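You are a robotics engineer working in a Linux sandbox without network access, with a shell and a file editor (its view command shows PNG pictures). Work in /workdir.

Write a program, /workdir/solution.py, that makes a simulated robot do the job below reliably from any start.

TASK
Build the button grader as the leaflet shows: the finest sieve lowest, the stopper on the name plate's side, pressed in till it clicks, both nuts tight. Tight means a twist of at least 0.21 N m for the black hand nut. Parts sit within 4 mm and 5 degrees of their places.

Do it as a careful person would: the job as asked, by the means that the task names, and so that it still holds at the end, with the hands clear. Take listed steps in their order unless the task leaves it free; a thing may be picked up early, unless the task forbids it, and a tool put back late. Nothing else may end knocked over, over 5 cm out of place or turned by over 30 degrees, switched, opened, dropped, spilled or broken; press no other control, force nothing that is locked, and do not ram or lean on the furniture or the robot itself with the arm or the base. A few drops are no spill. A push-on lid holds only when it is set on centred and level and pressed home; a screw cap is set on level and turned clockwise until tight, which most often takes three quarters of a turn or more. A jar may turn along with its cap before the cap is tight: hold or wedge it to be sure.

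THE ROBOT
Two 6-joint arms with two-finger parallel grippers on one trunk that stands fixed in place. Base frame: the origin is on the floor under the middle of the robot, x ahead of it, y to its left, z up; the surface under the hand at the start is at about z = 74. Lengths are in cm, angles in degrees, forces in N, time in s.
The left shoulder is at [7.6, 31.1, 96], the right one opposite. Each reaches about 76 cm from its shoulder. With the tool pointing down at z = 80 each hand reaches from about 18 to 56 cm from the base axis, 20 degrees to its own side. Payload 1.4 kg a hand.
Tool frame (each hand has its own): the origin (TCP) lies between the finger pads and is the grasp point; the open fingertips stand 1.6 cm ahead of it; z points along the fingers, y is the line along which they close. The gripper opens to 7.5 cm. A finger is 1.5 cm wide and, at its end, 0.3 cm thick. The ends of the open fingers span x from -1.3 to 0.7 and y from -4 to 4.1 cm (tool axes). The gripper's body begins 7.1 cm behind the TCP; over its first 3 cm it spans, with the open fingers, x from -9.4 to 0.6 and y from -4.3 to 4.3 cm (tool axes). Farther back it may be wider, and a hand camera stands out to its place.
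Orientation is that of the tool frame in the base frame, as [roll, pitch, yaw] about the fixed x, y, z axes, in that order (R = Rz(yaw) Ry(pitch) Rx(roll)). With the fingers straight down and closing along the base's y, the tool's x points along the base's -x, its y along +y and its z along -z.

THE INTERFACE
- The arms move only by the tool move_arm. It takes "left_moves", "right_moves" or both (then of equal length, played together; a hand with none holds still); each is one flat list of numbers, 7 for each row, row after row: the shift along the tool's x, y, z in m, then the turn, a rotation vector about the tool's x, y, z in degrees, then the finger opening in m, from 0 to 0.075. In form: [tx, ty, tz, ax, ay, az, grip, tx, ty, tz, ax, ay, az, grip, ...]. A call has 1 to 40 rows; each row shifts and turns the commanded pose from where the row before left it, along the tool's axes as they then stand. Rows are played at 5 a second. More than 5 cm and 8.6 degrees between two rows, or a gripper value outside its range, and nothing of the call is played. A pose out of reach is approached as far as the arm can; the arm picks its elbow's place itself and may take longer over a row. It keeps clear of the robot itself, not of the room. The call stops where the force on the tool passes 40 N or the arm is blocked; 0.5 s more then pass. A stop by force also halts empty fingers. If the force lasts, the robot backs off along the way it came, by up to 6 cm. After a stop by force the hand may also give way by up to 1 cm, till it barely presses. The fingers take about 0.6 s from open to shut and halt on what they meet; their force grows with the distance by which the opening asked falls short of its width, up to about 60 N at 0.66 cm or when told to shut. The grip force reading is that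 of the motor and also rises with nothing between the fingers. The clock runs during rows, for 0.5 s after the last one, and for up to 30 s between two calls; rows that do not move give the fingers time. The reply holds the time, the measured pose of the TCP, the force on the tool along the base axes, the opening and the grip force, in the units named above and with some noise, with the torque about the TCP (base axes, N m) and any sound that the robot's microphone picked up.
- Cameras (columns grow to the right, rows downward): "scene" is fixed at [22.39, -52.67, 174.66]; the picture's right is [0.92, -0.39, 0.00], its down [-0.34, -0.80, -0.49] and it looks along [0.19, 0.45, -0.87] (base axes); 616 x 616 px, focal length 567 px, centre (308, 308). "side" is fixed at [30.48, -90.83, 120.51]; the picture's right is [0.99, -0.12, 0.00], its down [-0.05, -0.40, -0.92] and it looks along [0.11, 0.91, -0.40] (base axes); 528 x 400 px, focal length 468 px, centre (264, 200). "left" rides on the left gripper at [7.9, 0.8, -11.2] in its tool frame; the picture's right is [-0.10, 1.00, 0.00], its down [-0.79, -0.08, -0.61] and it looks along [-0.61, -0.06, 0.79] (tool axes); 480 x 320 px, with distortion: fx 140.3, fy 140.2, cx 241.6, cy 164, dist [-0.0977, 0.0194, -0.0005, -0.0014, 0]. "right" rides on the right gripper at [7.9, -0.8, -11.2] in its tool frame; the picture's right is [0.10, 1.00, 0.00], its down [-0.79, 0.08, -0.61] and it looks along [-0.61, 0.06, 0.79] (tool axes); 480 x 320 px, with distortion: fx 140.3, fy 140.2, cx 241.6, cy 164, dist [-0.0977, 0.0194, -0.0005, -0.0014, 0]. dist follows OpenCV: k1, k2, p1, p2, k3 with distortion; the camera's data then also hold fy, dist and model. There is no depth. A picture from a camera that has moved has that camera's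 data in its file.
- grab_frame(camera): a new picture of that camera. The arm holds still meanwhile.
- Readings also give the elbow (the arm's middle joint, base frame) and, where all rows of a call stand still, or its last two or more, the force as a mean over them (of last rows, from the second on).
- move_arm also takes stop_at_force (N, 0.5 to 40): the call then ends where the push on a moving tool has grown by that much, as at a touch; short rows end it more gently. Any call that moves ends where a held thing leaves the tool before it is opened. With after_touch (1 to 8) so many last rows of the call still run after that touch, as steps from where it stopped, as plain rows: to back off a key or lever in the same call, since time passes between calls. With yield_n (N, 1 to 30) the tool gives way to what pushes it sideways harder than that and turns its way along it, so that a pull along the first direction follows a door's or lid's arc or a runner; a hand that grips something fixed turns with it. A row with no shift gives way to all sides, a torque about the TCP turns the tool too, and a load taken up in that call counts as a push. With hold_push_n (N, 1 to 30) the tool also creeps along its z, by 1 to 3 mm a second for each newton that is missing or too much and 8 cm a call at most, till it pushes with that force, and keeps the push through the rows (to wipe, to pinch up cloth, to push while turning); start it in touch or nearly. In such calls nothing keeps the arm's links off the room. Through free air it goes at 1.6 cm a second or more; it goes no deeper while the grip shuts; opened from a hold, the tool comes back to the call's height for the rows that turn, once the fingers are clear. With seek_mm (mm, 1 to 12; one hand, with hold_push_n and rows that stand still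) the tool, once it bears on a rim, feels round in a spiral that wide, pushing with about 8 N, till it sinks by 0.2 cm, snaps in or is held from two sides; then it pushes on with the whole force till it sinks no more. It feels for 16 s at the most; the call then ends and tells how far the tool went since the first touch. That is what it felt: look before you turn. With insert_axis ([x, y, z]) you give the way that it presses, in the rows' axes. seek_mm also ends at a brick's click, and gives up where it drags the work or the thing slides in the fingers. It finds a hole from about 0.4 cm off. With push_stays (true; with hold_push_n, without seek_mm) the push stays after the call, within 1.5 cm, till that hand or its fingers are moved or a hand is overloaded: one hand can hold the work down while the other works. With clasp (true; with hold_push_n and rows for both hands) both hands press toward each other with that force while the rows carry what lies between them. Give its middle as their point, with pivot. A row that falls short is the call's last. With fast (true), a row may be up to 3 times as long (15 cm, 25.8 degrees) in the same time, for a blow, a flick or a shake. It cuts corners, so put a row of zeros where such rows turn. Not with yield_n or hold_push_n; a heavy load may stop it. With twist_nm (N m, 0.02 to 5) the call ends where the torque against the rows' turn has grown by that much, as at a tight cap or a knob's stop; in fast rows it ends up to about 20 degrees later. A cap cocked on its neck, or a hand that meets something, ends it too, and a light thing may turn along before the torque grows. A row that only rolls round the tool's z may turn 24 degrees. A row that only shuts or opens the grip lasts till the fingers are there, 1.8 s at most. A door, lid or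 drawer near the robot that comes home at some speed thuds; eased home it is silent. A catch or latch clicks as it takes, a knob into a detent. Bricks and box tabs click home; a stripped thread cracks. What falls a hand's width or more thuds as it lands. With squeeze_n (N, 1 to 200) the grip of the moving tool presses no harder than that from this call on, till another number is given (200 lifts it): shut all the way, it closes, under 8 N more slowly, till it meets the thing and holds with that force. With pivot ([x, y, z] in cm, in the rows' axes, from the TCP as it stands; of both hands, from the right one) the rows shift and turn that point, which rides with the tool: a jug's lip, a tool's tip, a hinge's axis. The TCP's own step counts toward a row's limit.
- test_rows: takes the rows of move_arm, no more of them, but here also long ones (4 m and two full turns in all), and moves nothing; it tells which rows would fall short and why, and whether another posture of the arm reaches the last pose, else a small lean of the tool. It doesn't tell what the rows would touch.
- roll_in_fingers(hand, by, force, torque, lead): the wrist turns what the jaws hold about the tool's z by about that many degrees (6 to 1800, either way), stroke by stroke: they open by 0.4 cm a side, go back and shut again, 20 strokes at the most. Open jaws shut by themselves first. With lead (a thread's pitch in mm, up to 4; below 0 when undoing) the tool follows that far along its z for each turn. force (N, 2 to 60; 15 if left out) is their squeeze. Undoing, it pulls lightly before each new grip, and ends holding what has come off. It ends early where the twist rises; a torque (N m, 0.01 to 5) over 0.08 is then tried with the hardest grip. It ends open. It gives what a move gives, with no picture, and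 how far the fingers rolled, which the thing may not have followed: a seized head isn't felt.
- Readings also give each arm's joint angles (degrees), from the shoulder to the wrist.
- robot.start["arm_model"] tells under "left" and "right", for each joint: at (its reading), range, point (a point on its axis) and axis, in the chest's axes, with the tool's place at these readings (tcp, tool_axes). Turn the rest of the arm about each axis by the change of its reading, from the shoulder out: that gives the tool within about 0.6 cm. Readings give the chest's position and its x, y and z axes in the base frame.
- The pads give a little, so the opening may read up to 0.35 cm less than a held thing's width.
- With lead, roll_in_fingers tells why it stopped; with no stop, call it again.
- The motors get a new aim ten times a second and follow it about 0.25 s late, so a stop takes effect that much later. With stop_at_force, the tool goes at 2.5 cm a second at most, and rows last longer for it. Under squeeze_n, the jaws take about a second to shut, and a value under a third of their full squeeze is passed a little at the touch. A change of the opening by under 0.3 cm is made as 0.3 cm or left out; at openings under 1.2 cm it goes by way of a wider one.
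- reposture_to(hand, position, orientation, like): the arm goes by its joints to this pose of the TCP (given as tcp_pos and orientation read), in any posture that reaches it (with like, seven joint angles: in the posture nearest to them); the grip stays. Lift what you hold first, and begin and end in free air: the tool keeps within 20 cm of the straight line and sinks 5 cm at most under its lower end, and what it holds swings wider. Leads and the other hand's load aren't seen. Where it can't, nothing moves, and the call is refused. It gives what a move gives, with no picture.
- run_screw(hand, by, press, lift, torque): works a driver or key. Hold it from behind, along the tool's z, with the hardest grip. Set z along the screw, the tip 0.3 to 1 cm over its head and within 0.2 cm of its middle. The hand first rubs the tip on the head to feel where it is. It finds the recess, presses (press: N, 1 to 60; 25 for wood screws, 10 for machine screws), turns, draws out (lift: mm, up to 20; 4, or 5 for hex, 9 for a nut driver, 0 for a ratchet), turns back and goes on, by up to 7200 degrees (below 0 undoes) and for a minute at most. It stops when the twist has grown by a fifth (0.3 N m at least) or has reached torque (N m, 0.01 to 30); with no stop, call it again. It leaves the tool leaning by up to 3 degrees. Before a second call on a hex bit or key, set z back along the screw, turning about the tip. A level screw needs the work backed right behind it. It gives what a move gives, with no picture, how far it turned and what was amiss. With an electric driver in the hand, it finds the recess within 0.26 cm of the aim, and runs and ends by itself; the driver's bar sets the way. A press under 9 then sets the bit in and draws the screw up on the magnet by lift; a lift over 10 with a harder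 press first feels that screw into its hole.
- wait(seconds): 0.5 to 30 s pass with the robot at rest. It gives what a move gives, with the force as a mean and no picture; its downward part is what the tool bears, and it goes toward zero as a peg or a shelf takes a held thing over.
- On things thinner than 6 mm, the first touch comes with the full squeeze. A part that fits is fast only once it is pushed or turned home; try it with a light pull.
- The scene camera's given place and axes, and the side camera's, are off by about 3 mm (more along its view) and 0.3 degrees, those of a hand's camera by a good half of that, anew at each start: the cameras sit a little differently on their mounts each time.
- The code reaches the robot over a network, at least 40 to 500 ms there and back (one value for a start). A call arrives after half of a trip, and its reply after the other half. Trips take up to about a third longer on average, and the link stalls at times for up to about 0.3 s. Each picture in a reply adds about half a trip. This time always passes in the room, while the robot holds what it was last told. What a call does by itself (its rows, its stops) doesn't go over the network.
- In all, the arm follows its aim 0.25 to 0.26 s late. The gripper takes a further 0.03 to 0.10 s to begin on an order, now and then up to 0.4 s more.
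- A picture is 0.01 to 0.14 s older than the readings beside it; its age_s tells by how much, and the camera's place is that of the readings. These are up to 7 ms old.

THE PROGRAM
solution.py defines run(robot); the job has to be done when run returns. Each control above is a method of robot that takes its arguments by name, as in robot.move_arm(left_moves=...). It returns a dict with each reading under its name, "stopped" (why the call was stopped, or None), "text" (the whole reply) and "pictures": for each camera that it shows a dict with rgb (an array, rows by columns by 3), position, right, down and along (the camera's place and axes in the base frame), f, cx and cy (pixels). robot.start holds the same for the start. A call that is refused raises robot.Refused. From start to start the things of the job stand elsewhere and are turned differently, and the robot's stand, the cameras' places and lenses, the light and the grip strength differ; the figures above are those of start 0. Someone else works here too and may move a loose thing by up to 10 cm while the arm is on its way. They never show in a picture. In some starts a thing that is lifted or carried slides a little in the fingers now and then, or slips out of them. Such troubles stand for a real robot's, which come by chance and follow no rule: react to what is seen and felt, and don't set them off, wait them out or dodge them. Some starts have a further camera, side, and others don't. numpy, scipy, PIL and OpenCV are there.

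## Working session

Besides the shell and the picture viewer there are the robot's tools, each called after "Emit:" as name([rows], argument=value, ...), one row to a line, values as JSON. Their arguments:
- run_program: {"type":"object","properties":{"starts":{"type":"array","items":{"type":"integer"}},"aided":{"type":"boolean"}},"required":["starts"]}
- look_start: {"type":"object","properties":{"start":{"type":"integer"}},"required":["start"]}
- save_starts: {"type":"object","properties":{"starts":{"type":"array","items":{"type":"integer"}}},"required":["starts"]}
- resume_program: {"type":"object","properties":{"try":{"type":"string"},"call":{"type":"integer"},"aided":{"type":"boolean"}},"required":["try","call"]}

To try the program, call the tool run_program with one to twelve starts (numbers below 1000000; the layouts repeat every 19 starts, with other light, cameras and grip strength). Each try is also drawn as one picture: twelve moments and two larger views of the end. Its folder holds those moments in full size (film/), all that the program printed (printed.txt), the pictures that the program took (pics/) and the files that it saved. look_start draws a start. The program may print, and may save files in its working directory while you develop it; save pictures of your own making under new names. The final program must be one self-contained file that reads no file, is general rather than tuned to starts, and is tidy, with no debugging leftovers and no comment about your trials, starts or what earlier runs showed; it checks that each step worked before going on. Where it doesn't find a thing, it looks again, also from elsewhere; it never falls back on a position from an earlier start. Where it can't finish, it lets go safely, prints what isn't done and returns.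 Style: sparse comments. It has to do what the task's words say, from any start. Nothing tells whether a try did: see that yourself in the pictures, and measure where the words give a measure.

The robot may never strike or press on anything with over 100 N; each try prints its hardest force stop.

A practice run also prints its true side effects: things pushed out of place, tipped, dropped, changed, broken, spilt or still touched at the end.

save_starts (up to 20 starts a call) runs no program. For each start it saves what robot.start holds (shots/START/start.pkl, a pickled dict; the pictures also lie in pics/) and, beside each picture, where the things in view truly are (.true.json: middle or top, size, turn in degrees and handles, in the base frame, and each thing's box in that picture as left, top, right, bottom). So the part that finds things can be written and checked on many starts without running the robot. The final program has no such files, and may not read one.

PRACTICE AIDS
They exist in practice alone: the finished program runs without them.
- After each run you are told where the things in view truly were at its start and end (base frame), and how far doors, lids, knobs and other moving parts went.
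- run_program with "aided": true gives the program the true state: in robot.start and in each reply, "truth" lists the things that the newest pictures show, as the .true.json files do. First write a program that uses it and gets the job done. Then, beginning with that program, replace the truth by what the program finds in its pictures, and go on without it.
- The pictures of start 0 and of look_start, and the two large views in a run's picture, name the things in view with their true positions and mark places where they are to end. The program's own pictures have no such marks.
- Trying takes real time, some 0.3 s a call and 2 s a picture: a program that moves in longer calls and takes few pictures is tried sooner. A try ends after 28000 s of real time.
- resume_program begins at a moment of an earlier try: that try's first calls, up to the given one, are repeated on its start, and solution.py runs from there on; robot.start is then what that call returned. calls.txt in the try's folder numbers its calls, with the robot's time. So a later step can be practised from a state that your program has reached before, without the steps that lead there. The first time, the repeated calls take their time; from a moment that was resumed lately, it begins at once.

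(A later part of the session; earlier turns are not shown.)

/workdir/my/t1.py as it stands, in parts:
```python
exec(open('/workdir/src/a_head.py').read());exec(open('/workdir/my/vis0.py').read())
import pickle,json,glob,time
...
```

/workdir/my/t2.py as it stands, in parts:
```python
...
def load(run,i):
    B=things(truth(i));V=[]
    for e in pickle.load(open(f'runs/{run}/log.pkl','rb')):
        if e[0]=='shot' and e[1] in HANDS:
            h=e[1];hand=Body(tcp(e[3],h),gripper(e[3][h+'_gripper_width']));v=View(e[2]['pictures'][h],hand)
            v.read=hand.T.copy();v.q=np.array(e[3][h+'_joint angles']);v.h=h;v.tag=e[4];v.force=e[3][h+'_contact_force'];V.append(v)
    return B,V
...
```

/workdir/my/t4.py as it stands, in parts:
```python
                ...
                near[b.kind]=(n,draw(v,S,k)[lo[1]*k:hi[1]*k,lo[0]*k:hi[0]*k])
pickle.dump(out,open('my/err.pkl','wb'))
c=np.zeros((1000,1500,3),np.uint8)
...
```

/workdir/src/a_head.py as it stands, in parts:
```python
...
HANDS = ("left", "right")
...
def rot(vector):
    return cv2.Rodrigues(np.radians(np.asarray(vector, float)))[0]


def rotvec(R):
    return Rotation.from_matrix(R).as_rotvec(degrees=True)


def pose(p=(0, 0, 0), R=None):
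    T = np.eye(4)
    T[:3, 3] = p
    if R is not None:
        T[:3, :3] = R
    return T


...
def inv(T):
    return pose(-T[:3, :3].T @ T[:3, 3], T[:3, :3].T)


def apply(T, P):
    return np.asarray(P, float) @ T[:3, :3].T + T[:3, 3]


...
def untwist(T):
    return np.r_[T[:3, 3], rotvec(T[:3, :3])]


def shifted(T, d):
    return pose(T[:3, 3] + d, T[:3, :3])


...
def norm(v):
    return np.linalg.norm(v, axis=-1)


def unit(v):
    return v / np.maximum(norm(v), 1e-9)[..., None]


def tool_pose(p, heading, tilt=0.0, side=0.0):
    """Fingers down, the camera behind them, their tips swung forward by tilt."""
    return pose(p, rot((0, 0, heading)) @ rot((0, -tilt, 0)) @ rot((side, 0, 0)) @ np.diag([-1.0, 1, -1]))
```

View /workdir/my/a.png

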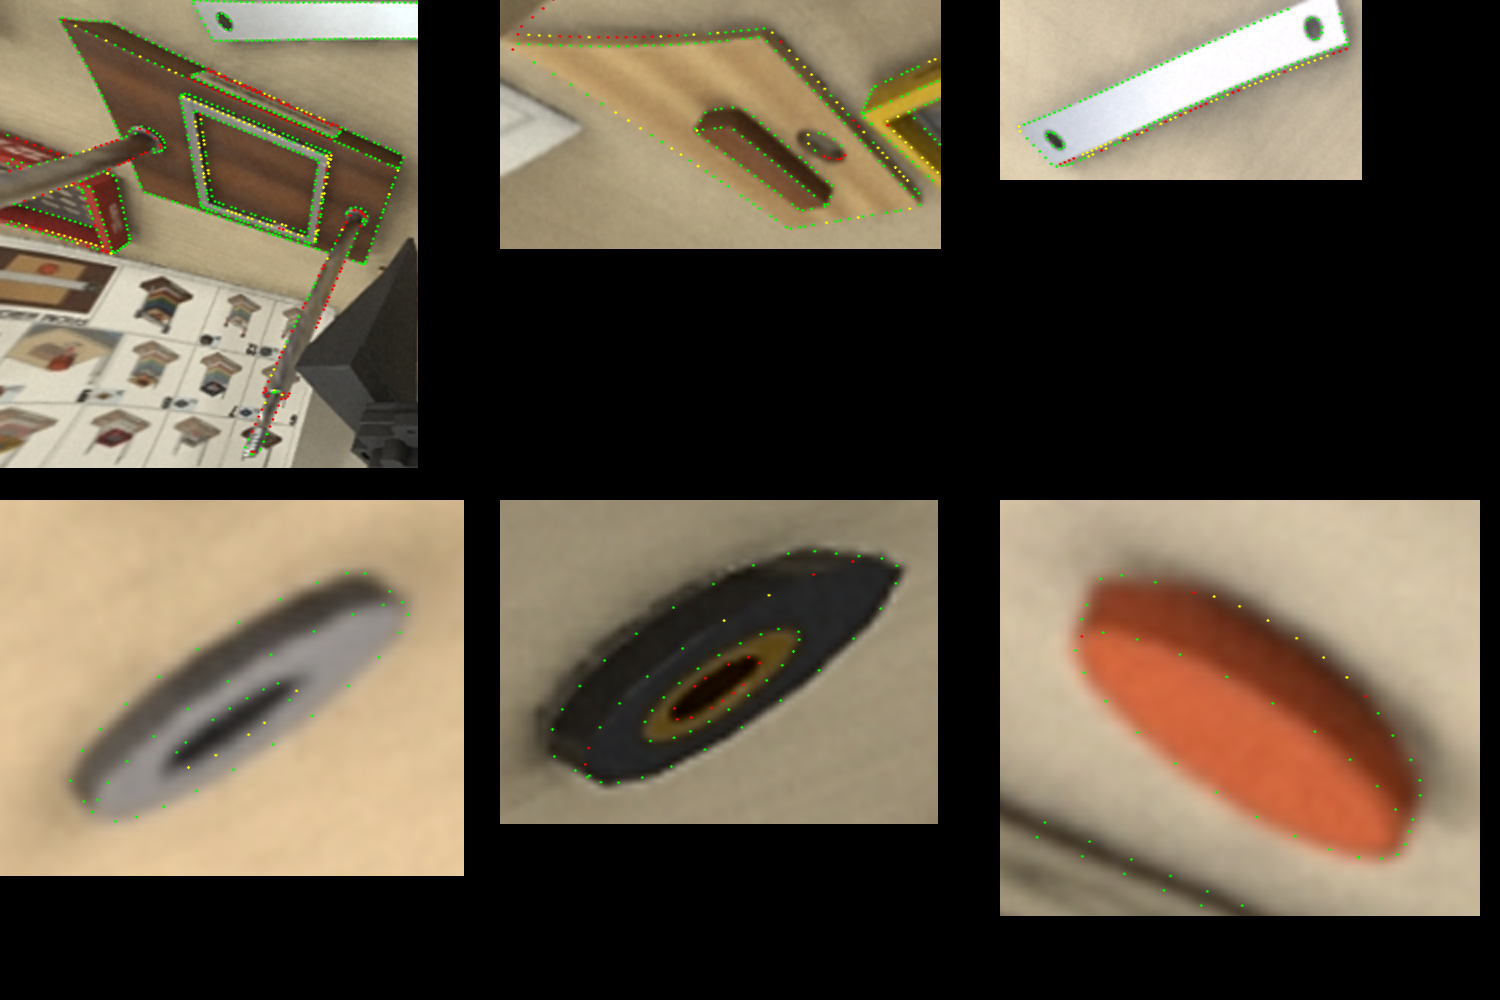

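```bash
cd /workdir; cat > my/kin.py <<'E'
def side_of(hand): return 1 if hand=='right' else -1
R0=np.array([[0,0,1.],[0,1,0],[-1,0,0]])
def ikq(hand,T):
    s=side_of(hand);R=T[:3,:3]
    W=T[:3,3]-R@[4.4,0,16.63]-[6,-30*s,96]
    a=np.degrees(np.arctan2(W[1],W[0]));M=rot((0,0,-a))@R@R0.T
    b=np.degrees(np.arcsin(M[1,0]));pt=np.arctan2(-M[2,0],M[0,0]);c=np.degrees(np.arctan2(-M[1,2],M[1,1]))
    r=np.hypot(W[0],W[1])-2-7.4*np.cos(pt);h=W[2]+7.4*np.sin(pt);L1,L2=26.4,25.224
    e=np.arccos(np.clip((r*r+h*h-L1*L1-L2*L2)/(2*L1*L2),-1,1))
    q2=np.degrees(np.arctan2(r,h)-np.arctan2(L2*np.sin(e),L1+L2*np.cos(e)));q4=np.degrees(e)+13.76
    return np.array([a,q2,q4,np.degrees(pt)+90-q2-q4,b,c])
def frames(hand,q):
    T=pose((6,-30*side_of(hand),96));F=[]
    for p,ax,a in zip([(0,0,0),(2,0,0),(0,0,26.4),(24.5,0,6),(7.4,0,0),(0,0,0)],[2,1,1,1,2,0],q-[0,0,90,0,0,0]):
        T=T@pose(p,rot(np.eye(3)[ax]*a));F.append(T)
    return F+[T@pose((16.63,0,-4.4),R0)]
AX=[2,1,1,1,2,0]
def torques(hand,q):
    F=frames(hand,q)
    masses=[(1,(0,0,13),1.2),(2,(12,0,5),1.0),(3,(4,0,2),.45),(4,(2,0,0),.4),(5,(8,0,-.5),.7)]
    t=np.zeros(6)
    for k,c,m in masses:
        P=apply(F[k],c)
        for j in range(k+1): t[j]+=np.cross(P-F[j][:3,3],[0,0,-m*.0981])@F[j][:3,AX[j]]
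    return t
E
cat > my/t5.py <<'E'
exec(open('/workdir/src/a_head.py').read());exec(open('/workdir/my/kin.py').read())
import pickle
np.set_printoptions(precision=2,suppress=True,linewidth=170)
E=pickle.load(open('my/err.pkl','rb'))
W,Hh=290,200;im=np.full((8*Hh,6*W,3),255,np.uint8);r=0
for i in E:
    for h in HANDS:
        D=[e for e in E[i] if e['h']==h and e['hit']>.55 and e['n']>150]
        q=np.array([ikq(h,e['read']) for e in D]);dq=np.array([ikq(h,e['true']) for e in D])-q;t=np.array([torques(h,x) for x in q])
        for j in range(6):
            x=q[:,0] if j==0 else t[:,j];lim=[90,12,8,2,1.2,.05][j]
            cv2.rectangle(im,(j*W,r*Hh),(j*W+W,r*Hh+Hh),(0,0,0));cv2.line(im,(j*W+W//2,r*Hh),(j*W+W//2,r*Hh+Hh),(200,200,200))
            for g in range(-4,5,2): cv2.line(im,(j*W,r*Hh+Hh//2+g*17),(j*W+W,r*Hh+Hh//2+g*17),(200,200,200) if g else (100,100,100))
            cv2.putText(im,f'{i}{h[0]} j{j}',(j*W+3,r*Hh+14),0,.5,(0,0,0))
            for a,b,e in zip(x,dq[:,j],D): cv2.circle(im,(int(j*W+W/2+a/lim*W/2),int(r*Hh+Hh/2-b*17)),2,(0,0,255) if e['tag'] else (255,0,0),-1)
        r+=1
cv2.imwrite('my/a.png',im)
E
python3 my/t5.py
```

```text
(no output)
```

View /workdir/my/a.png

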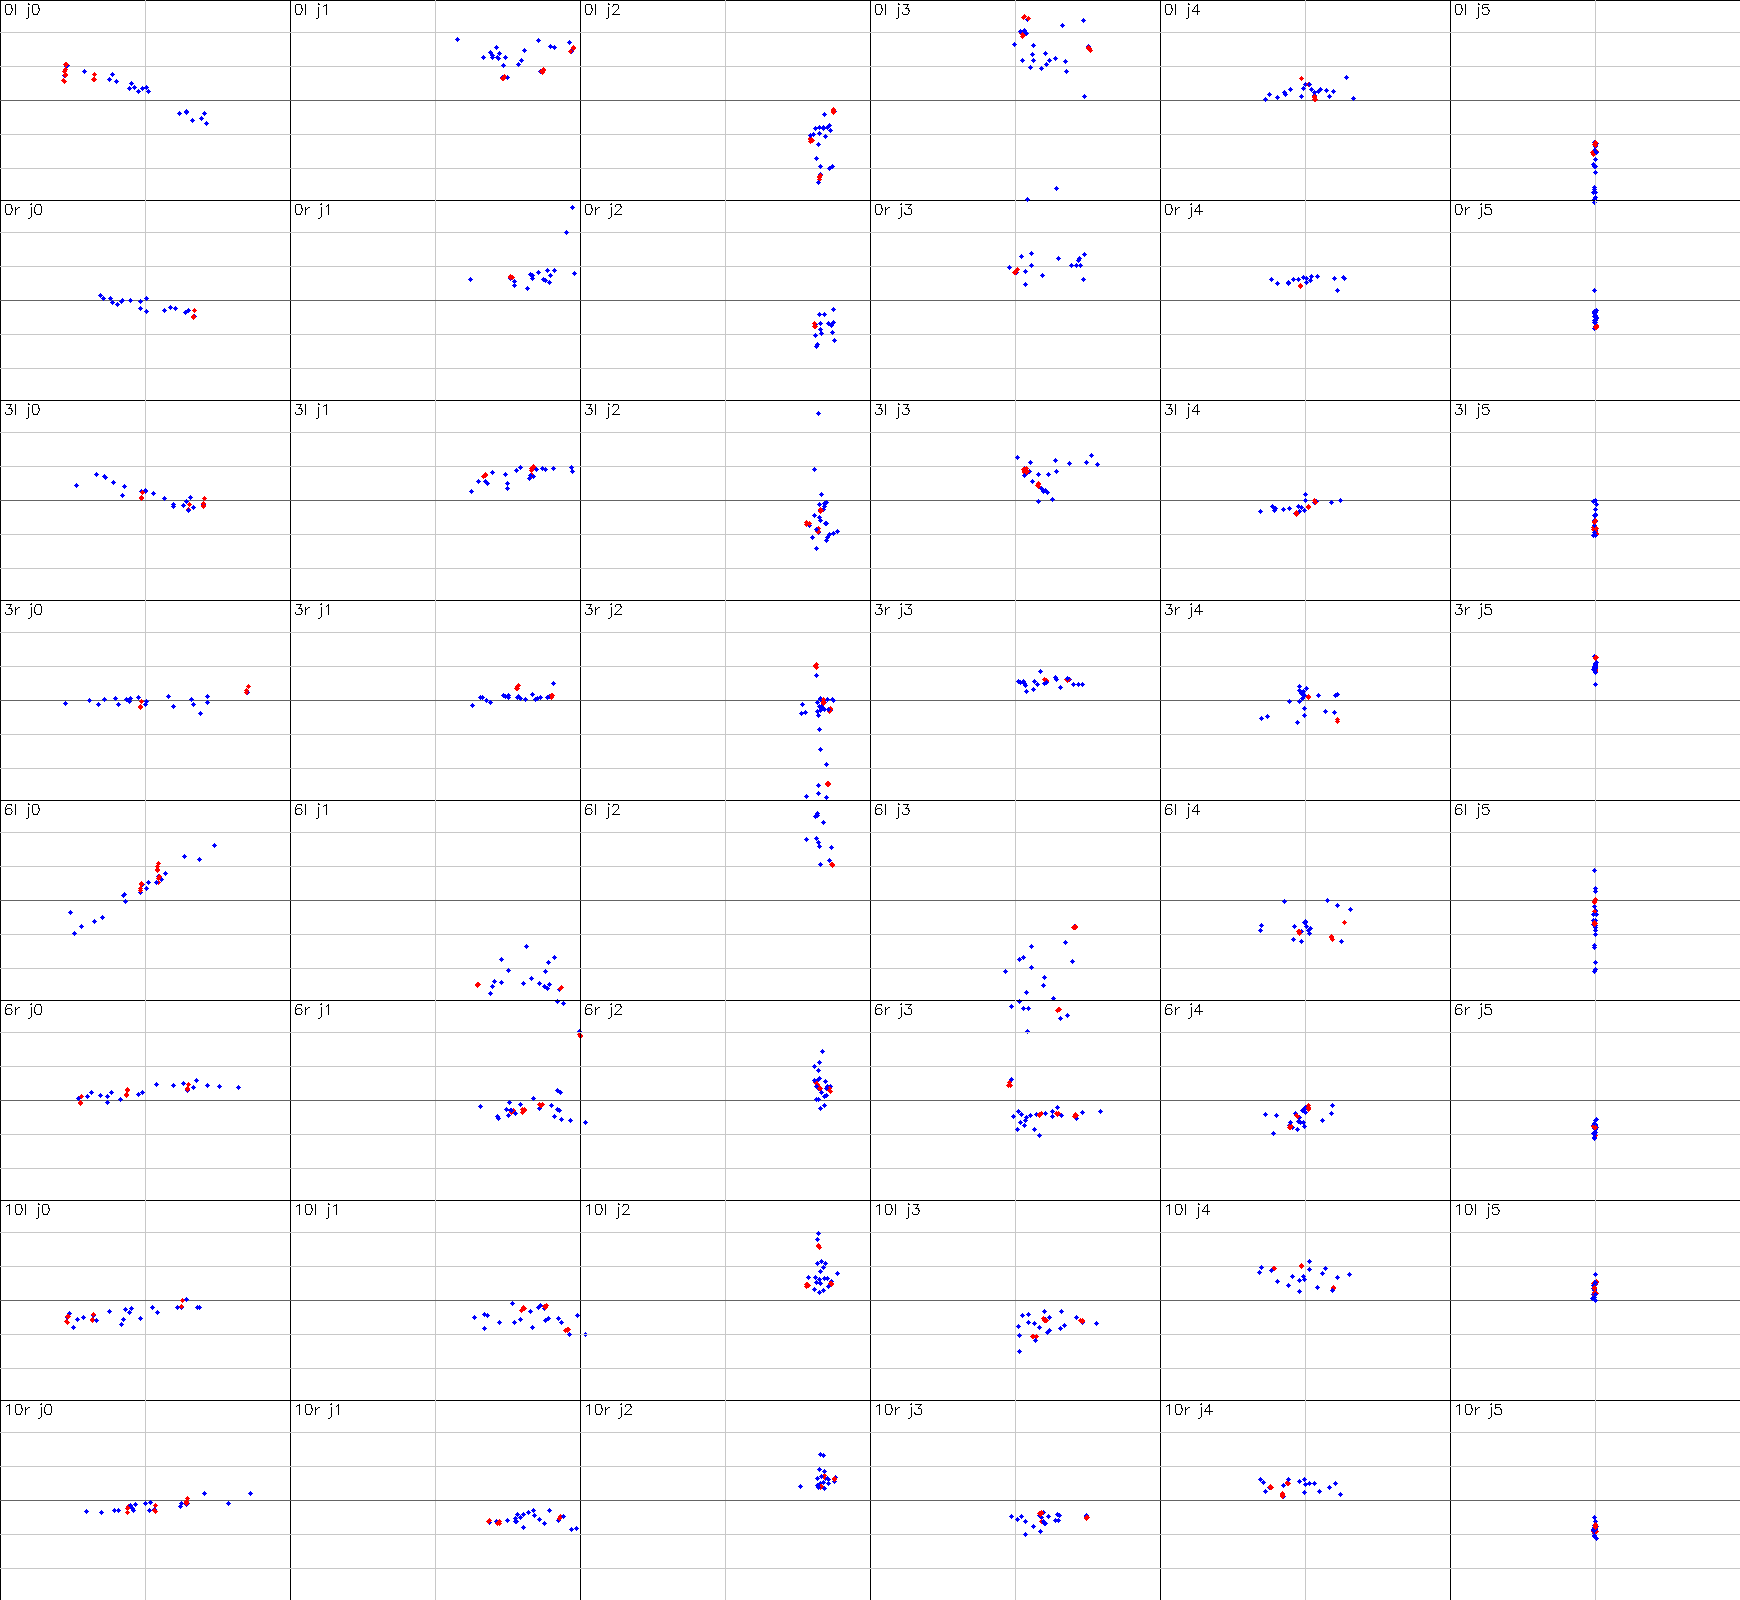

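```bash
cd /workdir; cat > my/t6.py <<'E'
exec(open('/workdir/src/a_head.py').read());exec(open('/workdir/my/kin.py').read())
import pickle
np.set_printoptions(precision=2,suppress=True,linewidth=170)
E=pickle.load(open('my/err.pkl','rb'))
def Jac(h,q):
    F=frames(h,q);p=F[-1][:3,3]
    return np.array([np.r_[np.radians(np.cross(F[j][:3,AX[j]],p-F[j][:3,3])),F[j][:3,AX[j]]] for j in range(6)]).T,F
def rigid(p,c,R=np.eye(3)):
    return np.c_[np.r_[R,np.zeros((3,3))],np.array([np.r_[np.radians(np.cross(R[:,k],p-c)),R[:,k]] for k in range(3)]).T]
def feats(h,e,which):
    q=ikq(h,e['read']);J,F=Jac(h,q);p=F[-1][:3,3];t=torques(h,q);X=[]
    if 'o' in which: X.append(J*2)
    if 'm' in which: X.append(rigid(p,p,F[-1][:3,:3])*[.2,.2,.2,.3,.3,.3])
    if 'b' in which: X.append(rigid(p,F[0][:3,3])*[1,1,1,2,2,2])
    if 'g' in which: X.append(J*np.radians(q-[0,15,100,50,0,0])*2)
    if 's' in which: X+=[J*np.sin(np.radians(q))*2,J*np.cos(np.radians(q))*2]
    if 't' in which: X.append(J*t/[1,5,5,1,1,1]*1)
    if 'l' in which: X+=[rigid(p,F[k][:3,3],F[k][:3,:3])*[.2,.2,.2,.5,.5,.5] for k in range(6)]
    if 'f' in which: X.append(J*np.tanh(J[:3].T@e['force']/np.array([2,2,1.5,1,1,1]))*.5)
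    return np.hstack(X)
for which in ['om','omb','omg','oms','omt','ombt','ombg','omgt','ombl','ombtf','ombgtf']:
    res=[]
    for i in E:
        for h in HANDS:
            D=[e for e in E[i] if e['h']==h and e['hit']>.55 and e['n']>200]
            Y=np.array([np.r_[e['true'][:3,3]-e['read'][:3,3],rotvec(e['true'][:3,:3]@e['read'][:3,:3].T)] for e in D])
            X=np.array([feats(h,e,which) for e in D]);w=1/np.array([.1,.1,.1,.25,.25,.25])
            A=(X*w[:,None]).reshape(-1,X.shape[2]);c=np.linalg.solve(A.T@A+np.eye(A.shape[1]),A.T@(Y*w).ravel())
            r=Y-X@c;res.append(np.sqrt((r**2).mean(0)))
            if which=='om': print(i,h,len(D),Y.mean(0),Y.std(0))
            if which=='ombt': print('   ',i,h,(c[:6]*2),c[12:18]*[1,1,1,2,2,2],c[18:24])
    print(which,np.median(res,0),np.max(res,0))
E
python3 my/t6.py
```

```text
0 left 34 [ 0.18  0.58 -0.44  0.81  2.62  4.22] [0.36 0.83 0.33 2.3  1.3  0.31]
0 right 21 [-0.04  0.03 -0.13  0.65  1.61  0.86] [0.13 0.27 0.22 0.71 0.55 0.29]
3 left 34 [ 0.06 -0.13 -0.32 -0.92  1.37  1.39] [0.18 0.35 0.13 0.81 0.43 0.2 ]
3 right 29 [-0.12 -0.02 -0.02  0.19  0.26 -1.81] [0.14 0.28 0.18 0.98 0.48 0.2 ]
6 left 33 [-0.24  0.09  0.84 -1.59 -4.56  1.45] [0.22 0.53 0.37 1.24 0.96 0.44]
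6 right 34 [ 0.01  0.01 -0.02 -1.16 -0.92  1.75] [0.22 0.17 0.1  0.37 0.83 0.38]
10 left 33 [-0.05 -0.1   0.04  1.12 -1.35 -0.94] [0.09 0.13 0.13 0.2  0.54 0.25]
10 right 32 [ 0.01 -0.12  0.19  0.38 -1.54  1.3 ] [0.19 0.12 0.09 0.36 0.63 0.22]
om [0.14 0.2  0.12 0.32 0.25 0.16] [0.6  0.59 0.6  0.6  0.76 0.19]
omb [0.05 0.09 0.06 0.1  0.13 0.16] [0.1  0.12 0.07 0.12 0.24 0.18]
omg [0.11 0.13 0.09 0.31 0.23 0.21] [0.33 0.26 0.24 0.6  0.9  0.76]
oms [0.1  0.12 0.09 0.31 0.23 0.22] [0.29 0.25 0.26 0.52 0.92 0.76]
omt [0.12 0.2  0.09 0.28 0.23 0.16] [0.5  0.62 0.21 0.59 0.9  0.2 ]
    0 left [-0.09 -0.16  1.11  2.33  0.85 -4.5 ] [ 1.57  0.24 -0.01 -0.26 -0.78 -0.09] [ 0.    0.24  0.19  0.35  0.85 -0.  ]
    0 right [-0.17 -0.29 -0.31  2.32  1.38 -1.02] [ 0.75 -0.08 -0.49 -0.1  -0.48 -0.17] [ 0.    0.26 -0.19  0.56  0.83  0.  ]
    3 left [-0.05 -0.07  0.08  1.69 -0.06 -1.59] [ 0.75  0.23 -0.25 -0.18 -0.64 -0.05] [ 0.    0.14  0.2   0.33  0.41 -0.  ]
    3 right [-0.06  0.6   0.12  0.6   0.04  1.82] [ 0.31 -0.08 -0.18 -0.06 -1.48 -0.06] [ 0.    0.26  0.1   0.29  0.74 -0.  ]
    6 left [ 0.31 -0.17 -0.01 -4.89 -1.92 -1.26] [-1.95  0.2   0.28  0.31 -0.8   0.31] [0.   0.28 0.44 0.13 1.02 0.  ]
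    6 right [ 0.08  0.21 -0.61 -0.69 -1.05 -1.97] [-0.25  0.32 -0.04  0.13 -0.67  0.08] [0.   0.18 0.57 0.25 0.49 0.  ]
    10 left [-0.22 -0.02  0.66 -1.28  1.14  0.84] [-0.21 -0.1  -0.08  0.02 -0.96 -0.22] [ 0.    0.23  0.09  0.17  0.42 -0.  ]
    10 right [-0.15 -0.39  0.36 -1.33  0.94 -1.64] [-0.21  0.02  0.01  0.   -0.67 -0.15] [0.   0.24 0.42 0.2  0.84 0.  ]
ombt [0.05 0.08 0.04 0.07 0.08 0.15] [0.1  0.11 0.05 0.08 0.14 0.17]
ombg [0.05 0.08 0.04 0.07 0.1  0.13] [0.07 0.1  0.05 0.09 0.13 0.15]
omgt [0.1  0.12 0.09 0.31 0.23 0.21] [0.33 0.26 0.23 0.59 0.85 0.75]
ombl [0.05 0.08 0.03 0.1  0.13 0.14] [0.06 0.09 0.05 0.12 0.2  0.17]
ombtf [0.04 0.07 0.03 0.07 0.08 0.12] [0.1  0.09 0.05 0.08 0.14 0.15]
ombgtf [0.04 0.07 0.03 0.07 0.07 0.11] [0.06 0.09 0.04 0.08 0.12 0.13]
```

```bash
cd /workdir; cat > my/e4.py <<'E'
import pickle
np.set_printoptions(precision=2,suppress=True,linewidth=170)
def tcp(r,h): return pose(r[h+'_tcp_pos'],Rotation.from_euler('xyz',r[h+'_orientation'],degrees=True).as_matrix())
def run(robot):
    h='right';cmd=[tcp(robot.start,h)];log=[]
    def play(Ts,tag):
        rows=[]
        for T in Ts:
            x=untwist(inv(cmd[0])@T);rows+=list(x[:3]/100)+list(x[3:])+[.075];cmd[0]=T
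        r=robot.move_arm(right_moves=[float(v) for v in rows]);r.pop('pictures',0);r.pop('truth',0)
        log.append((tag,cmd[0],r));return r
    def go(T):
        A=cmd[0];w=rotvec(A[:3,:3].T@T[:3,:3]);n=int(max(norm(T[:3,3]-A[:3,3])/3,norm(w)/7))+1
        play([pose(A[:3,3]+(T[:3,3]-A[:3,3])*k/n,A[:3,:3]@rot(w*k/n)) for k in range(1,n+1)],'go')
    for T in(tool_pose((36,-30,88),0,5),tool_pose((46,-22,100),40,30)):
        go(T);q=ikq(h,T)
        for k in range(3):
            r=robot.wait(seconds=2);r.pop('pictures',0);r.pop('truth',0);log.append(('wait',cmd[0],r))
        for d in [1]*12+[-1]*24+[1]*12:
            q=q+.15*d*np.array([1,1,-1,1,1,1]);play([frames(h,q)[-1]],'step')
        for d in [1,-1,1,-1]:
            q=q+2*d*np.array([1,1,-1,1,1,1]);play([frames(h,q)[-1]],'big')
            r=robot.wait(seconds=1);r.pop('pictures',0);r.pop('truth',0);log.append(('wait',cmd[0],r))
        for d in [1,-1,1,-1]:
            Ts=[]
            for k in range(10): q=q+.2*d*np.array([1,1,-1,1,1,1]);Ts.append(frames(h,q)[-1])
            play(Ts,'ramp')
            r=robot.wait(seconds=1);r.pop('pictures',0);r.pop('truth',0);log.append(('wait',cmd[0],r))
    pickle.dump(log,open('log.pkl','wb'))
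E
cat src/a_head.py my/kin.py my/e4.py > solution.py; python3 -c "
import json
for t in json.load(open('shots/8/pics/000_side.true.json'))['things']+json.load(open('shots/8/pics/000_scene.true.json'))['things']+json.load(open('shots/8/pics/000_left.true.json'))['things']:
    if 'leaf' in t['name']: print(t)"
```

```text
{'name': 'leaflet', 'centre': [71.5, 14.6, 87.3], 'size': [42.0, 19.3, 26.5], 'yaw': -92.0, 'tilt': 0, 'foot_top_z': [74.0, 100.5], 'box': [108, 0, 292, 162]}
{'name': 'leaflet', 'centre': [71.5, 14.6, 87.3], 'size': [42.0, 19.3, 26.5], 'yaw': -92.0, 'tilt': 0, 'foot_top_z': [74.0, 100.5], 'box': [433, 186, 616, 508]}
{'name': 'leaflet', 'centre': [71.5, 14.6, 87.3], 'size': [42.0, 19.3, 26.5], 'yaw': -92.0, 'tilt': 0, 'foot_top_z': [74.0, 100.5], 'box': [144, 182, 276, 277]}
```

Emit:
run_program(starts=[0,6])

```text
start 0: the program ran to its end; ended at 186 s after 136 calls; force stops 0; side effects: none; picture: runs/006_start0/film.png
truly, at the start (base frame, cm): grader base middle [49.3, 14.6, 86.4], turned -84.0 degrees; white catch pan middle [64.0, 55.2, 75.5], turned 103.0 degrees; red sieve middle [60.8, -7.1, 75.5], turned 95.0 degrees; yellow sieve middle [45.7, 37.6, 75.5], turned -83.0 degrees; green sieve middle [72.7, -22.5, 75.5], turned 113.0 degrees; blue sieve middle [47.2, 53.6, 75.5], turned -122.0 degrees; black sieve middle [44.1, -6.2, 75.5], turned -91.0 degrees; wooden lid middle [60.6, 34.4, 75.5], turned -94.0 degrees; cross bar middle [29.7, 25.6, 74.6], turned 91.0 degrees; rubber buffer middle [38.4, -40.3, 74.5], turned -65.0 degrees; rubber buffer middle [30.8, -2.6, 74.5], turned 49.0 degrees; orange stopper middle [33.0, -22.9, 75.1], turned -157.0 degrees; black hand nut middle [33.2, -12.1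, 74.8], turned -123.0 degrees; black hand nut middle [48.9, -21.3, 74.8], turned -140.0 degrees
truly, at the end (base frame, cm): grader base middle [49.3, 14.6, 86.4], turned -84.0 degrees; white catch pan middle [64.0, 55.2, 75.5], turned 103.0 degrees; red sieve middle [60.8, -7.1, 75.5], turned 95.0 degrees; yellow sieve middle [45.7, 37.6, 75.5], turned -83.0 degrees; green sieve middle [72.7, -22.5, 75.5], turned 113.0 degrees; blue sieve middle [47.2, 53.6, 75.5], turned -122.0 degrees; black sieve middle [44.1, -6.2, 75.5], turned -91.0 degrees; wooden lid middle [60.6, 34.4, 75.5], turned -94.0 degrees; cross bar middle [29.7, 25.6, 74.6], turned 91.0 degrees; rubber buffer middle [38.4, -40.3, 74.5], turned -65.0 degrees; rubber buffer middle [30.8, -2.6, 74.5], turned 49.0 degrees; orange stopper middle [33.0, -22.9, 75.1], turned -157.0 degrees; black hand nut middle [33.2, -12.1, 74.8], turned -123.0 degrees; black hand nut middle [48.9, -21.3, 74.8], turned -140.0 degrees

start 6: the program ran to its end; ended at 178 s after 136 calls; force stops 0; side effects: none; picture: runs/006_start6/film.png
truly, at the start (base frame, cm): grader base middle [60.4, 9.6, 86.4], turned 39.0 degrees; white catch pan middle [57.1, 53.2, 75.5], turned 156.0 degrees; red sieve middle [64.6, -16.1, 75.5], turned -109.0 degrees; yellow sieve middle [42.1, 33.9, 75.5], turned -82.0 degrees; green sieve middle [53.9, -37.1, 75.5], turned 13.0 degrees; blue sieve middle [40.3, 51.3, 75.5], turned -67.0 degrees; black sieve middle [46.8, -10.7, 75.5], turned -88.0 degrees; wooden lid middle [68.7, 36.5, 75.5], turned -161.0 degrees; cross bar middle [44.3, 11.4, 74.6], turned -90.0 degrees; rubber buffer middle [48.3, -22.4, 74.5], turned 13.0 degrees; rubber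 buffer middle [41.7, -41.8, 74.5], turned 48.0 degrees; orange stopper middle [36.8, 7.8, 75.1], turned -19.0 degrees; black hand nut middle [38.7, -30.5, 74.8], turned -170.0 degrees; black hand nut middle [37.8, -21.7, 74.8], turned 4.0 degrees
truly, at the end (base frame, cm): grader base middle [60.4, 9.6, 86.4], turned 39.0 degrees; white catch pan middle [57.1, 53.2, 75.5], turned 156.0 degrees; red sieve middle [64.6, -16.1, 75.5], turned -109.0 degrees; yellow sieve middle [42.1, 33.9, 75.5], turned -82.0 degrees; green sieve middle [53.9, -37.1, 75.5], turned 13.0 degrees; blue sieve middle [40.3, 51.3, 75.5], turned -67.0 degrees; black sieve middle [46.8, -10.7, 75.5], turned -88.0 degrees; wooden lid middle [68.7, 36.5, 75.5], turned -161.0 degrees; cross bar middle [44.3, 11.4, 74.6], turned -90.0 degrees; rubber buffer middle [48.3, -22.4, 74.5], turned 13.0 degrees; rubber buffer middle [41.7, -41.8, 74.5], turned 48.0 degrees; orange stopper middle [36.8, 7.8, 75.1], turned -19.0 degrees; black hand nut middle [38.7, -30.5, 74.8], turned -170.0 degrees; black hand nut middle [37.8, -21.7, 74.8], turned 4.0 degrees
```

```bash
cd /workdir; cat > my/t7.py <<'E'
exec(open('/workdir/src/a_head.py').read());exec(open('/workdir/my/kin.py').read())
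import pickle
def tcp(r,h): return pose(r[h+'_tcp_pos'],Rotation.from_euler('xyz',r[h+'_orientation'],degrees=True).as_matrix())
im=np.full((6*170,1700,3),255,np.uint8)
for n,i in enumerate((0,6)):
    L=pickle.load(open(f'runs/006_start{i}/log.pkl','rb'))
    qc=np.array([ikq('right',T) for _,T,r in L]);qr=np.array([ikq('right',tcp(r,'right')) for _,T,r in L])
    ref=np.zeros_like(qc)
    for k,(t,_,_) in enumerate(L): ref[k]=qc[k] if t=='go' else ref[k-1]
    for j in range(6):
        for g in(-2,-1,0,1,2): cv2.line(im,(0,j*170+85+g*30),(1700,j*170+85+g*30),(210,210,210))
        for arr,col in(((qc,(0,0,0)),) if n==0 else ())+((qr,[(255,0,0),(0,0,255)][n]),):
            P=np.c_[np.arange(len(L))*12.4+5,j*170+85-(arr[:,j]-ref[:,j])*30].astype(np.int32)
            cv2.polylines(im,[P],False,col,1,cv2.LINE_AA)
            for p in P: cv2.circle(im,tuple(map(int,p)),2,col,-1)
cv2.imwrite('my/a.png',im)
E
python3 my/t7.py
```

```text
(no output)
```

View /workdir/my/a.png

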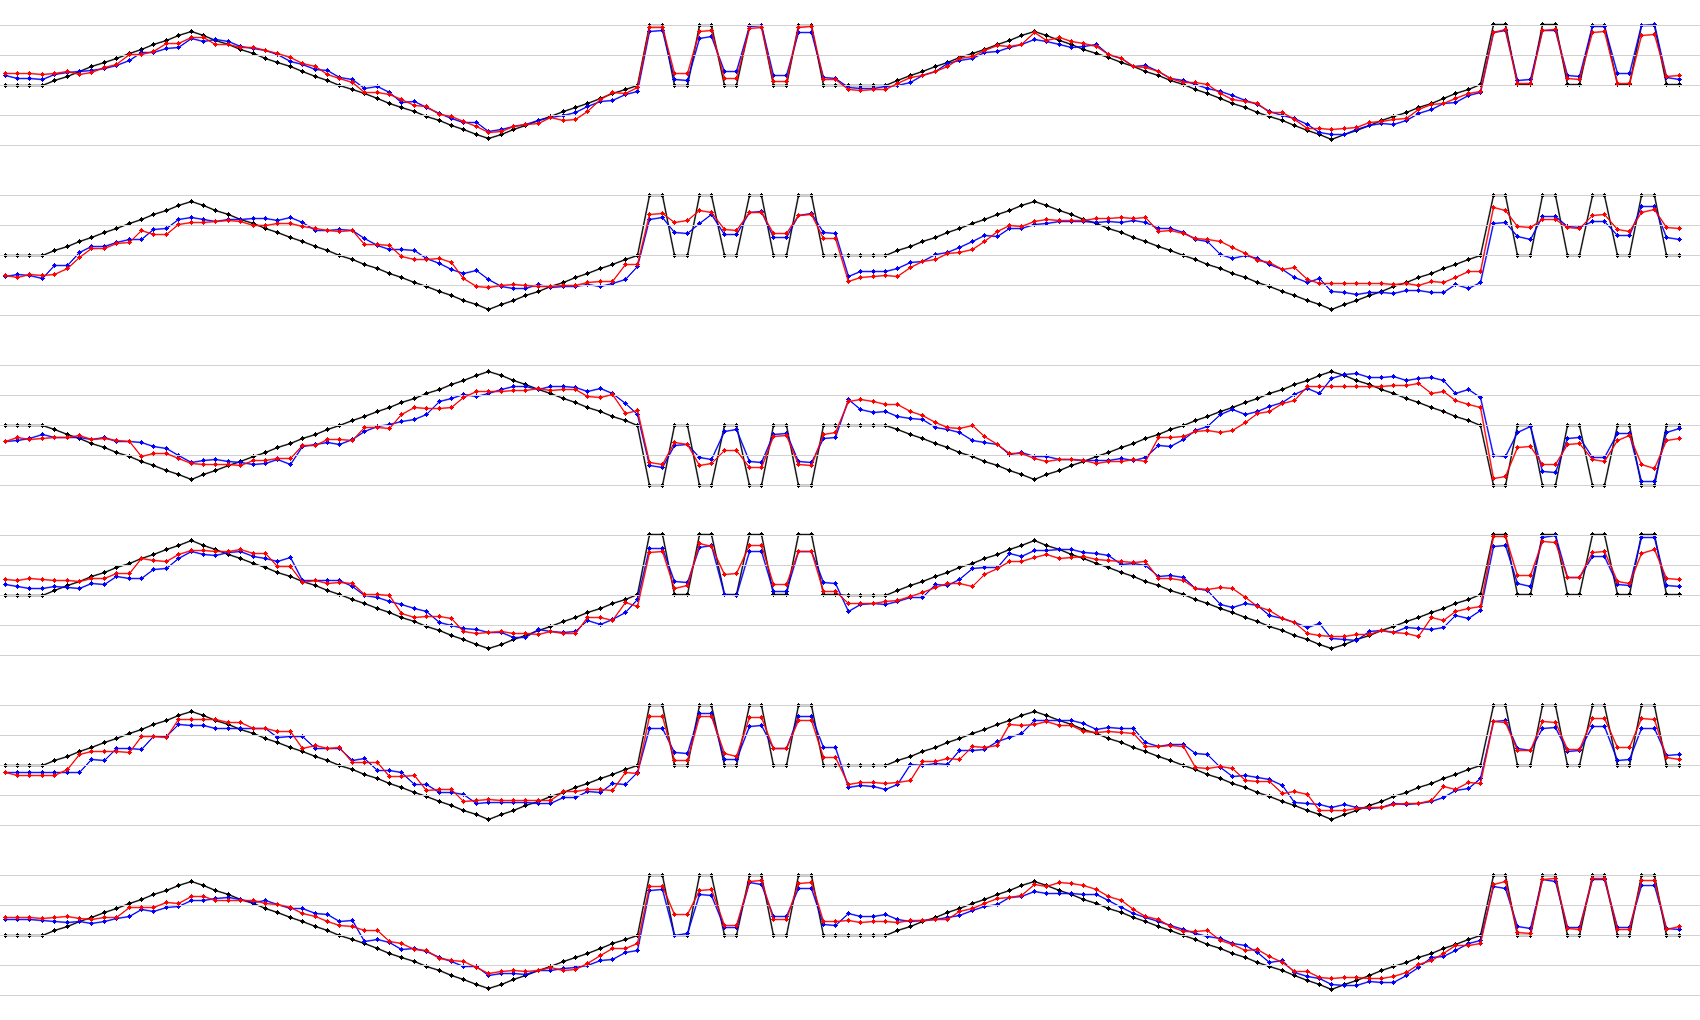

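```bash
cd /workdir; cat > my/t8.py <<'E'
exec(open('/workdir/my/t6.py').read().split("for which in")[0])
def tcp(r,h): return pose(r[h+'_tcp_pos'],Rotation.from_euler('xyz',r[h+'_orientation'],degrees=True).as_matrix())
L=pickle.load(open(f'runs/006_start0/log.pkl','rb'));X=[];Y=[]
for t,T,r in L:
    q=ikq('right',tcp(r,'right'));J,F=Jac('right',q)
    X.append(ikq('right',T)-q);Y.append(np.degrees(J[:3].T@r['right_contact_force'])/100+J[3:].T@r['right_torque'])
X,Y=np.array(X),np.array(Y)
for j in range(6):
    k,b=np.polyfit(X[:,j],Y[:,j],1);print(j,'Nm/rad',round(np.degrees(k),1),round(b,2),'res',np.std(Y[:,j]-k*X[:,j]-b).round(2))
for i in E:
    for h in HANDS:
        D=[e for e in E[i] if e['h']==h]
        for k in range(len(D)-3):
            S=D[k:k+4]
            if all(e['tag'] and e['hit']>.55 and e['n']>200 for e in S):
                dq=np.array([ikq(h,e['true'])-ikq(h,e['read']) for e in S])
                print(i,h,'j0 (after -y move, after +y move)',(dq[1:3,0]-dq[1:3,0].mean()),'std',dq.std(0),'pos std',np.array([e['true'][:3,3]-e['read'][:3,3] for e in S]).std(0))
E
python3 my/t8.py
```

```text
0 Nm/rad -19.7 0.0 res 0.2
1 Nm/rad 29.2 0.09 res 0.35
2 Nm/rad -113.6 -0.08 res 0.73
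3 Nm/rad 102.0 0.04 res 0.57
4 Nm/rad -12.1 0.02 res 0.1
5 Nm/rad -5.9 0.01 res 0.06
0 left j0 (after -y move, after +y move) [ 0.15 -0.15] std [0.15 0.06 0.05 0.07 0.01 0.02] pos std [0.05 0.08 0.02]
0 left j0 (after -y move, after +y move) [ 0.17 -0.17] std [0.18 0.08 0.08 0.06 0.01 0.05] pos std [0.11 0.09 0.04]
0 left j0 (after -y move, after +y move) [ 0.2 -0.2] std [0.18 0.06 0.06 0.06 0.08 0.07] pos std [0.06 0.06 0.02]
0 right j0 (after -y move, after +y move) [ 0.19 -0.19] std [0.16 0.02 0.07 0.08 0.02 0.05] pos std [0.05 0.05 0.03]
3 left j0 (after -y move, after +y move) [ 0.15 -0.15] std [0.13 0.04 0.04 0.04 0.02 0.03] pos std [0.04 0.07 0.01]
3 left j0 (after -y move, after +y move) [ 0.22 -0.22] std [0.17 0.08 0.07 0.06 0.06 0.07] pos std [0.05 0.09 0.03]
3 left j0 (after -y move, after +y move) [ 0.18 -0.18] std [0.15 0.04 0.05 0.07 0.04 0.05] pos std [0.01 0.05 0.03]
3 right j0 (after -y move, after +y move) [ 0.16 -0.16] std [0.16 0.05 0.06 0.04 0.03 0.03] pos std [0.02 0.12 0.02]
3 right j0 (after -y move, after +y move) [ 0.17 -0.17] std [0.14 0.07 0.08 0.04 0.04 0.04] pos std [0.07 0.06 0.01]
6 left j0 (after -y move, after +y move) [ 0.18 -0.18] std [0.16 0.03 0.02 0.03 0.06 0.04] pos std [0.01 0.11 0.02]
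6 left j0 (after -y move, after +y move) [ 0.19 -0.19] std [0.17 0.04 0.02 0.03 0.05 0.07] pos std [0.02 0.08 0.02]
6 left j0 (after -y move, after +y move) [ 0.2 -0.2] std [0.17 0.04 0.07 0.07 0.01 0.05] pos std [0.01 0.14 0.02]
6 right j0 (after -y move, after +y move) [ 0.18 -0.18] std [0.2  0.08 0.07 0.05 0.07 0.09] pos std [0.05 0.09 0.02]
6 right j0 (after -y move, after +y move) [ 0.16 -0.16] std [0.15 0.04 0.02 0.04 0.04 0.02] pos std [0.01 0.08 0.02]
6 right j0 (after -y move, after +y move) [ 0.16 -0.16] std [0.13 0.02 0.06 0.05 0.04 0.04] pos std [0.05 0.08 0.03]
10 left j0 (after -y move, after +y move) [ 0.16 -0.16] std [0.14 0.04 0.04 0.01 0.01 0.05] pos std [0.04 0.11 0.03]
10 left j0 (after -y move, after +y move) [ 0.15 -0.15] std [0.16 0.05 0.05 0.04 0.01 0.05] pos std [0.03 0.1  0.02]
10 left j0 (after -y move, after +y move) [ 0.13 -0.13] std [0.15 0.04 0.03 0.03 0.03 0.02] pos std [0.09 0.08 0.03]
10 right j0 (after -y move, after +y move) [ 0.17 -0.17] std [0.15 0.06 0.05 0.03 0.02 0.03] pos std [0.02 0.11 0.03]
10 right j0 (after -y move, after +y move) [ 0.17 -0.17] std [0.15 0.04 0.02 0.04 0.02 0.06] pos std [0.03 0.06 0.02]
10 right j0 (after -y move, after +y move) [ 0.09 -0.09] std [0.1  0.06 0.03 0.03 0.07 0.05] pos std [0.02 0.06 0.02]
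```

```bash
cd /workdir; cat > src/b_kin.py <<'E'


# ---------------------------------------------------------------- arm geometry

LINKS = ((0, 0, 0), (2, 0, 0), (0, 0, 26.4), (24.5, 0, 6), (7.4, 0, 0), (0, 0, 0))
AXES = (2, 1, 1, 1, 2, 0)
FLANGE = pose((16.63, 0, -4.4), np.array([[0, 0, 1.0], [0, 1, 0], [-1, 0, 0]]))
LOWEST = np.array([-100, -60, 30, -86, -80, -116.0])
HIGHEST = np.array([100, 105, 165, 86, 80, 116.0])
MASSES = ((1, (0, 0, 13), 1.2), (2, (12, 0, 5), 1.0), (3, (4, 0, 2), 0.45), (4, (2, 0, 0), 0.4), (5, (8, 0, -0.5), 0.7))


def link_frames(q):
    """Frames of the six links and the tool, from the shoulder, for any array of joint angles."""
    a = np.radians(q - np.array([0, 0, 90, 0, 0, 0]))
    T, frames = np.eye(4), []
    for j, (offset, axis) in enumerate(zip(LINKS, AXES)):
        M = np.zeros(a.shape[:-1] + (4, 4)) + pose(offset)
        u, v = (axis + 1) % 3, (axis + 2) % 3
        M[..., u, u] = M[..., v, v] = np.cos(a[..., j])
        M[..., v, u] = np.sin(a[..., j])
        M[..., u, v] = -M[..., v, u]
        T = T @ M
        frames.append(T)
    return frames + [T @ FLANGE]


def joint_angles(T):
    """Inverse of link_frames; a pose out of reach gives a straight elbow."""
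    F = T @ inv(FLANGE)
    w = F[..., :3, 3]
    turn = np.arctan2(w[..., 1], w[..., 0])
    c, s = np.cos(turn)[..., None], np.sin(turn)[..., None]
    out, across, up = c * F[..., 0, :3] + s * F[..., 1, :3], c * F[..., 1, :3] - s * F[..., 0, :3], F[..., 2, :3]
    pitch = np.arctan2(-up[..., 0], out[..., 0])
    r = norm(w[..., :2]) - 2 - 7.4 * np.cos(pitch)
    h = w[..., 2] + 7.4 * np.sin(pitch)
    upper, fore = 26.4, np.hypot(24.5, 6)
    bend = np.arccos(np.clip((r * r + h * h - upper ** 2 - fore ** 2) / (2 * upper * fore), -1, 1))
    shoulder = np.arctan2(r, h) - np.arctan2(fore * np.sin(bend), upper + fore * np.cos(bend))
    elbow = bend + np.arctan2(6, 24.5)
    return np.degrees(np.stack([turn, shoulder, elbow, pitch + np.pi / 2 - shoulder - elbow,
                                np.arcsin(np.clip(across[..., 0], -1, 1)),
                                np.arctan2(-across[..., 2], across[..., 1])], -1))


def gravity_torques(q):
    frames = link_frames(q)
    torque = np.zeros(q.shape)
    for link, centre, mass in MASSES:
        P = frames[link][..., :3, :] @ np.r_[centre, 1]
        for j in range(1, min(link, 4) + 1):
            lever, axis = P - frames[j][..., :3, 3], frames[j][..., :3, AXES[j]]
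            torque[..., j] += 0.0981 * mass * (lever[..., 0] * axis[..., 1] - lever[..., 1] * axis[..., 0])
    return torque
E
cat > my/t9.py <<'E'
exec(open('/workdir/src/a_head.py').read());exec(open('/workdir/src/b_kin.py').read())
import pickle
np.set_printoptions(precision=1,suppress=True,linewidth=170)
SURVEY=((24,30,101,0,6),(31,11,103,-35,12),(40,17,103,-80,22),(52,27,102,-5,36),(40,40,101,75,16),(33,50,99,15,8),(34,34,103,-85,14))
for x,y,z,h,t in SURVEY:
    T=tool_pose((x-6,y-30,z-96),h,t);q=joint_angles(T);print(q,np.abs(link_frames(q)[-1]-T).max().round(4))
def ray(i,c,u,v):
    d=pickle.load(open(f'shots/{i}/start.pkl','rb'))['pictures'][c]
    return d['position'],unit(d['along']+d['right']*(u-d['cx'])/d['f']+d['down']*(v-d['cy'])/d['f'])
def tri(*rs):
    A=sum(np.eye(3)-np.outer(d,d) for c,d in rs);b=sum((np.eye(3)-np.outer(d,d))@c for c,d in rs);return np.linalg.solve(A,b)
print(tri(ray(1,'scene',195,487),ray(0,'scene',248,578),ray(0,'side',154,330)))
print(tri(ray(1,'scene',228,208),ray(0,'scene',105,160),ray(0,'side',158,125)))
c,d=ray(0,'side',154,350);print(c+d*(-40-c[1])/d[1])
E
python3 my/t9.py
cat > my/e5.py <<'E'
import pickle
def tcp(r,h): return pose(r[h+'_tcp_pos'],Rotation.from_euler('xyz',r[h+'_orientation'],degrees=True).as_matrix())
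SURVEY=((24,30,101,0,6),(31,11,103,-35,12),(40,17,103,-80,22),(52,27,102,-5,36),(40,40,101,75,16),(33,50,99,15,8),(34,34,103,-85,14))
def run(robot):
    log=[];SH={h:pose((6,s*30,96)) for h,s in zip(HANDS,(1,-1))};cmd={h:tcp(robot.start,h) for h in HANDS}
    def go(h,T):
        qa,qb=joint_angles(inv(SH[h])@cmd[h]),joint_angles(inv(SH[h])@T)
        n=int(max(norm(T[:3,3]-cmd[h][:3,3])/2.5,np.abs(qa-qb).sum()/7))+1;rows=[]
        for k in range(1,n+1):
            B=SH[h]@link_frames(qa+(qb-qa)*k/n)[-1];x=untwist(inv(cmd[h])@B);rows.append(list(x[:3]/100)+list(x[3:])+[.075]);cmd[h]=B
        rows.append([0]*6+[.075])
        while rows:
            r=robot.move_arm(**{h+'_moves':[float(v) for x in rows[:40] for v in x]});rows=rows[40:]
            if r['stopped']: print(r['stopped'])
        return r
    def P(h,k):
        s=1 if h=='left' else -1;x,y,z,a,t=SURVEY[k]
        return tool_pose((x,s*y,z),s*a,t)
    for h in HANDS: go(h,shifted(cmd[h],(-2,0,max(0,100-cmd[h][2,3]))));go(h,P(h,0))
    for h in HANDS:
        for k in range(len(SURVEY)):
            r=go(h,P(h,k));log.append(('shot',h,robot.grab_frame(camera=h),r,''))
        r=go(h,tool_pose((20,50 if h=='left' else -50,98),40 if h=='left' else -40,10))
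    log.append(('shot','scene',robot.grab_frame(camera='scene'),r,''))
    pickle.dump(log,open('log.pkl','wb'))
E
cat src/a_head.py src/b_kin.py my/e5.py > solution.py
```

```text
[  0.  -15.5 110.3  79.2   0.   -0. ] 0.0
[-37.2   8.8  82.7  76.5   0.5  -2.1] 0.0
[-17.9  16.4  73.5  79.3 -19.3  60.2] 0.0
[-3.5 18.8 78.1 47.2 -0.9  1.2] 0.0
[ 15.9  16.   78.2  77.3  13.7 -58.1] 0.0
[35.3 16.3 82.8 73.5 -2.8 20.1] 0.0
[  7.6   3.7  88.1  88.9 -14.   92.7] 0.0
[ 18.8 -42.8  80.6]
[16.2 42.5 86.3]
[ 21.7 -40.   76.8]
```

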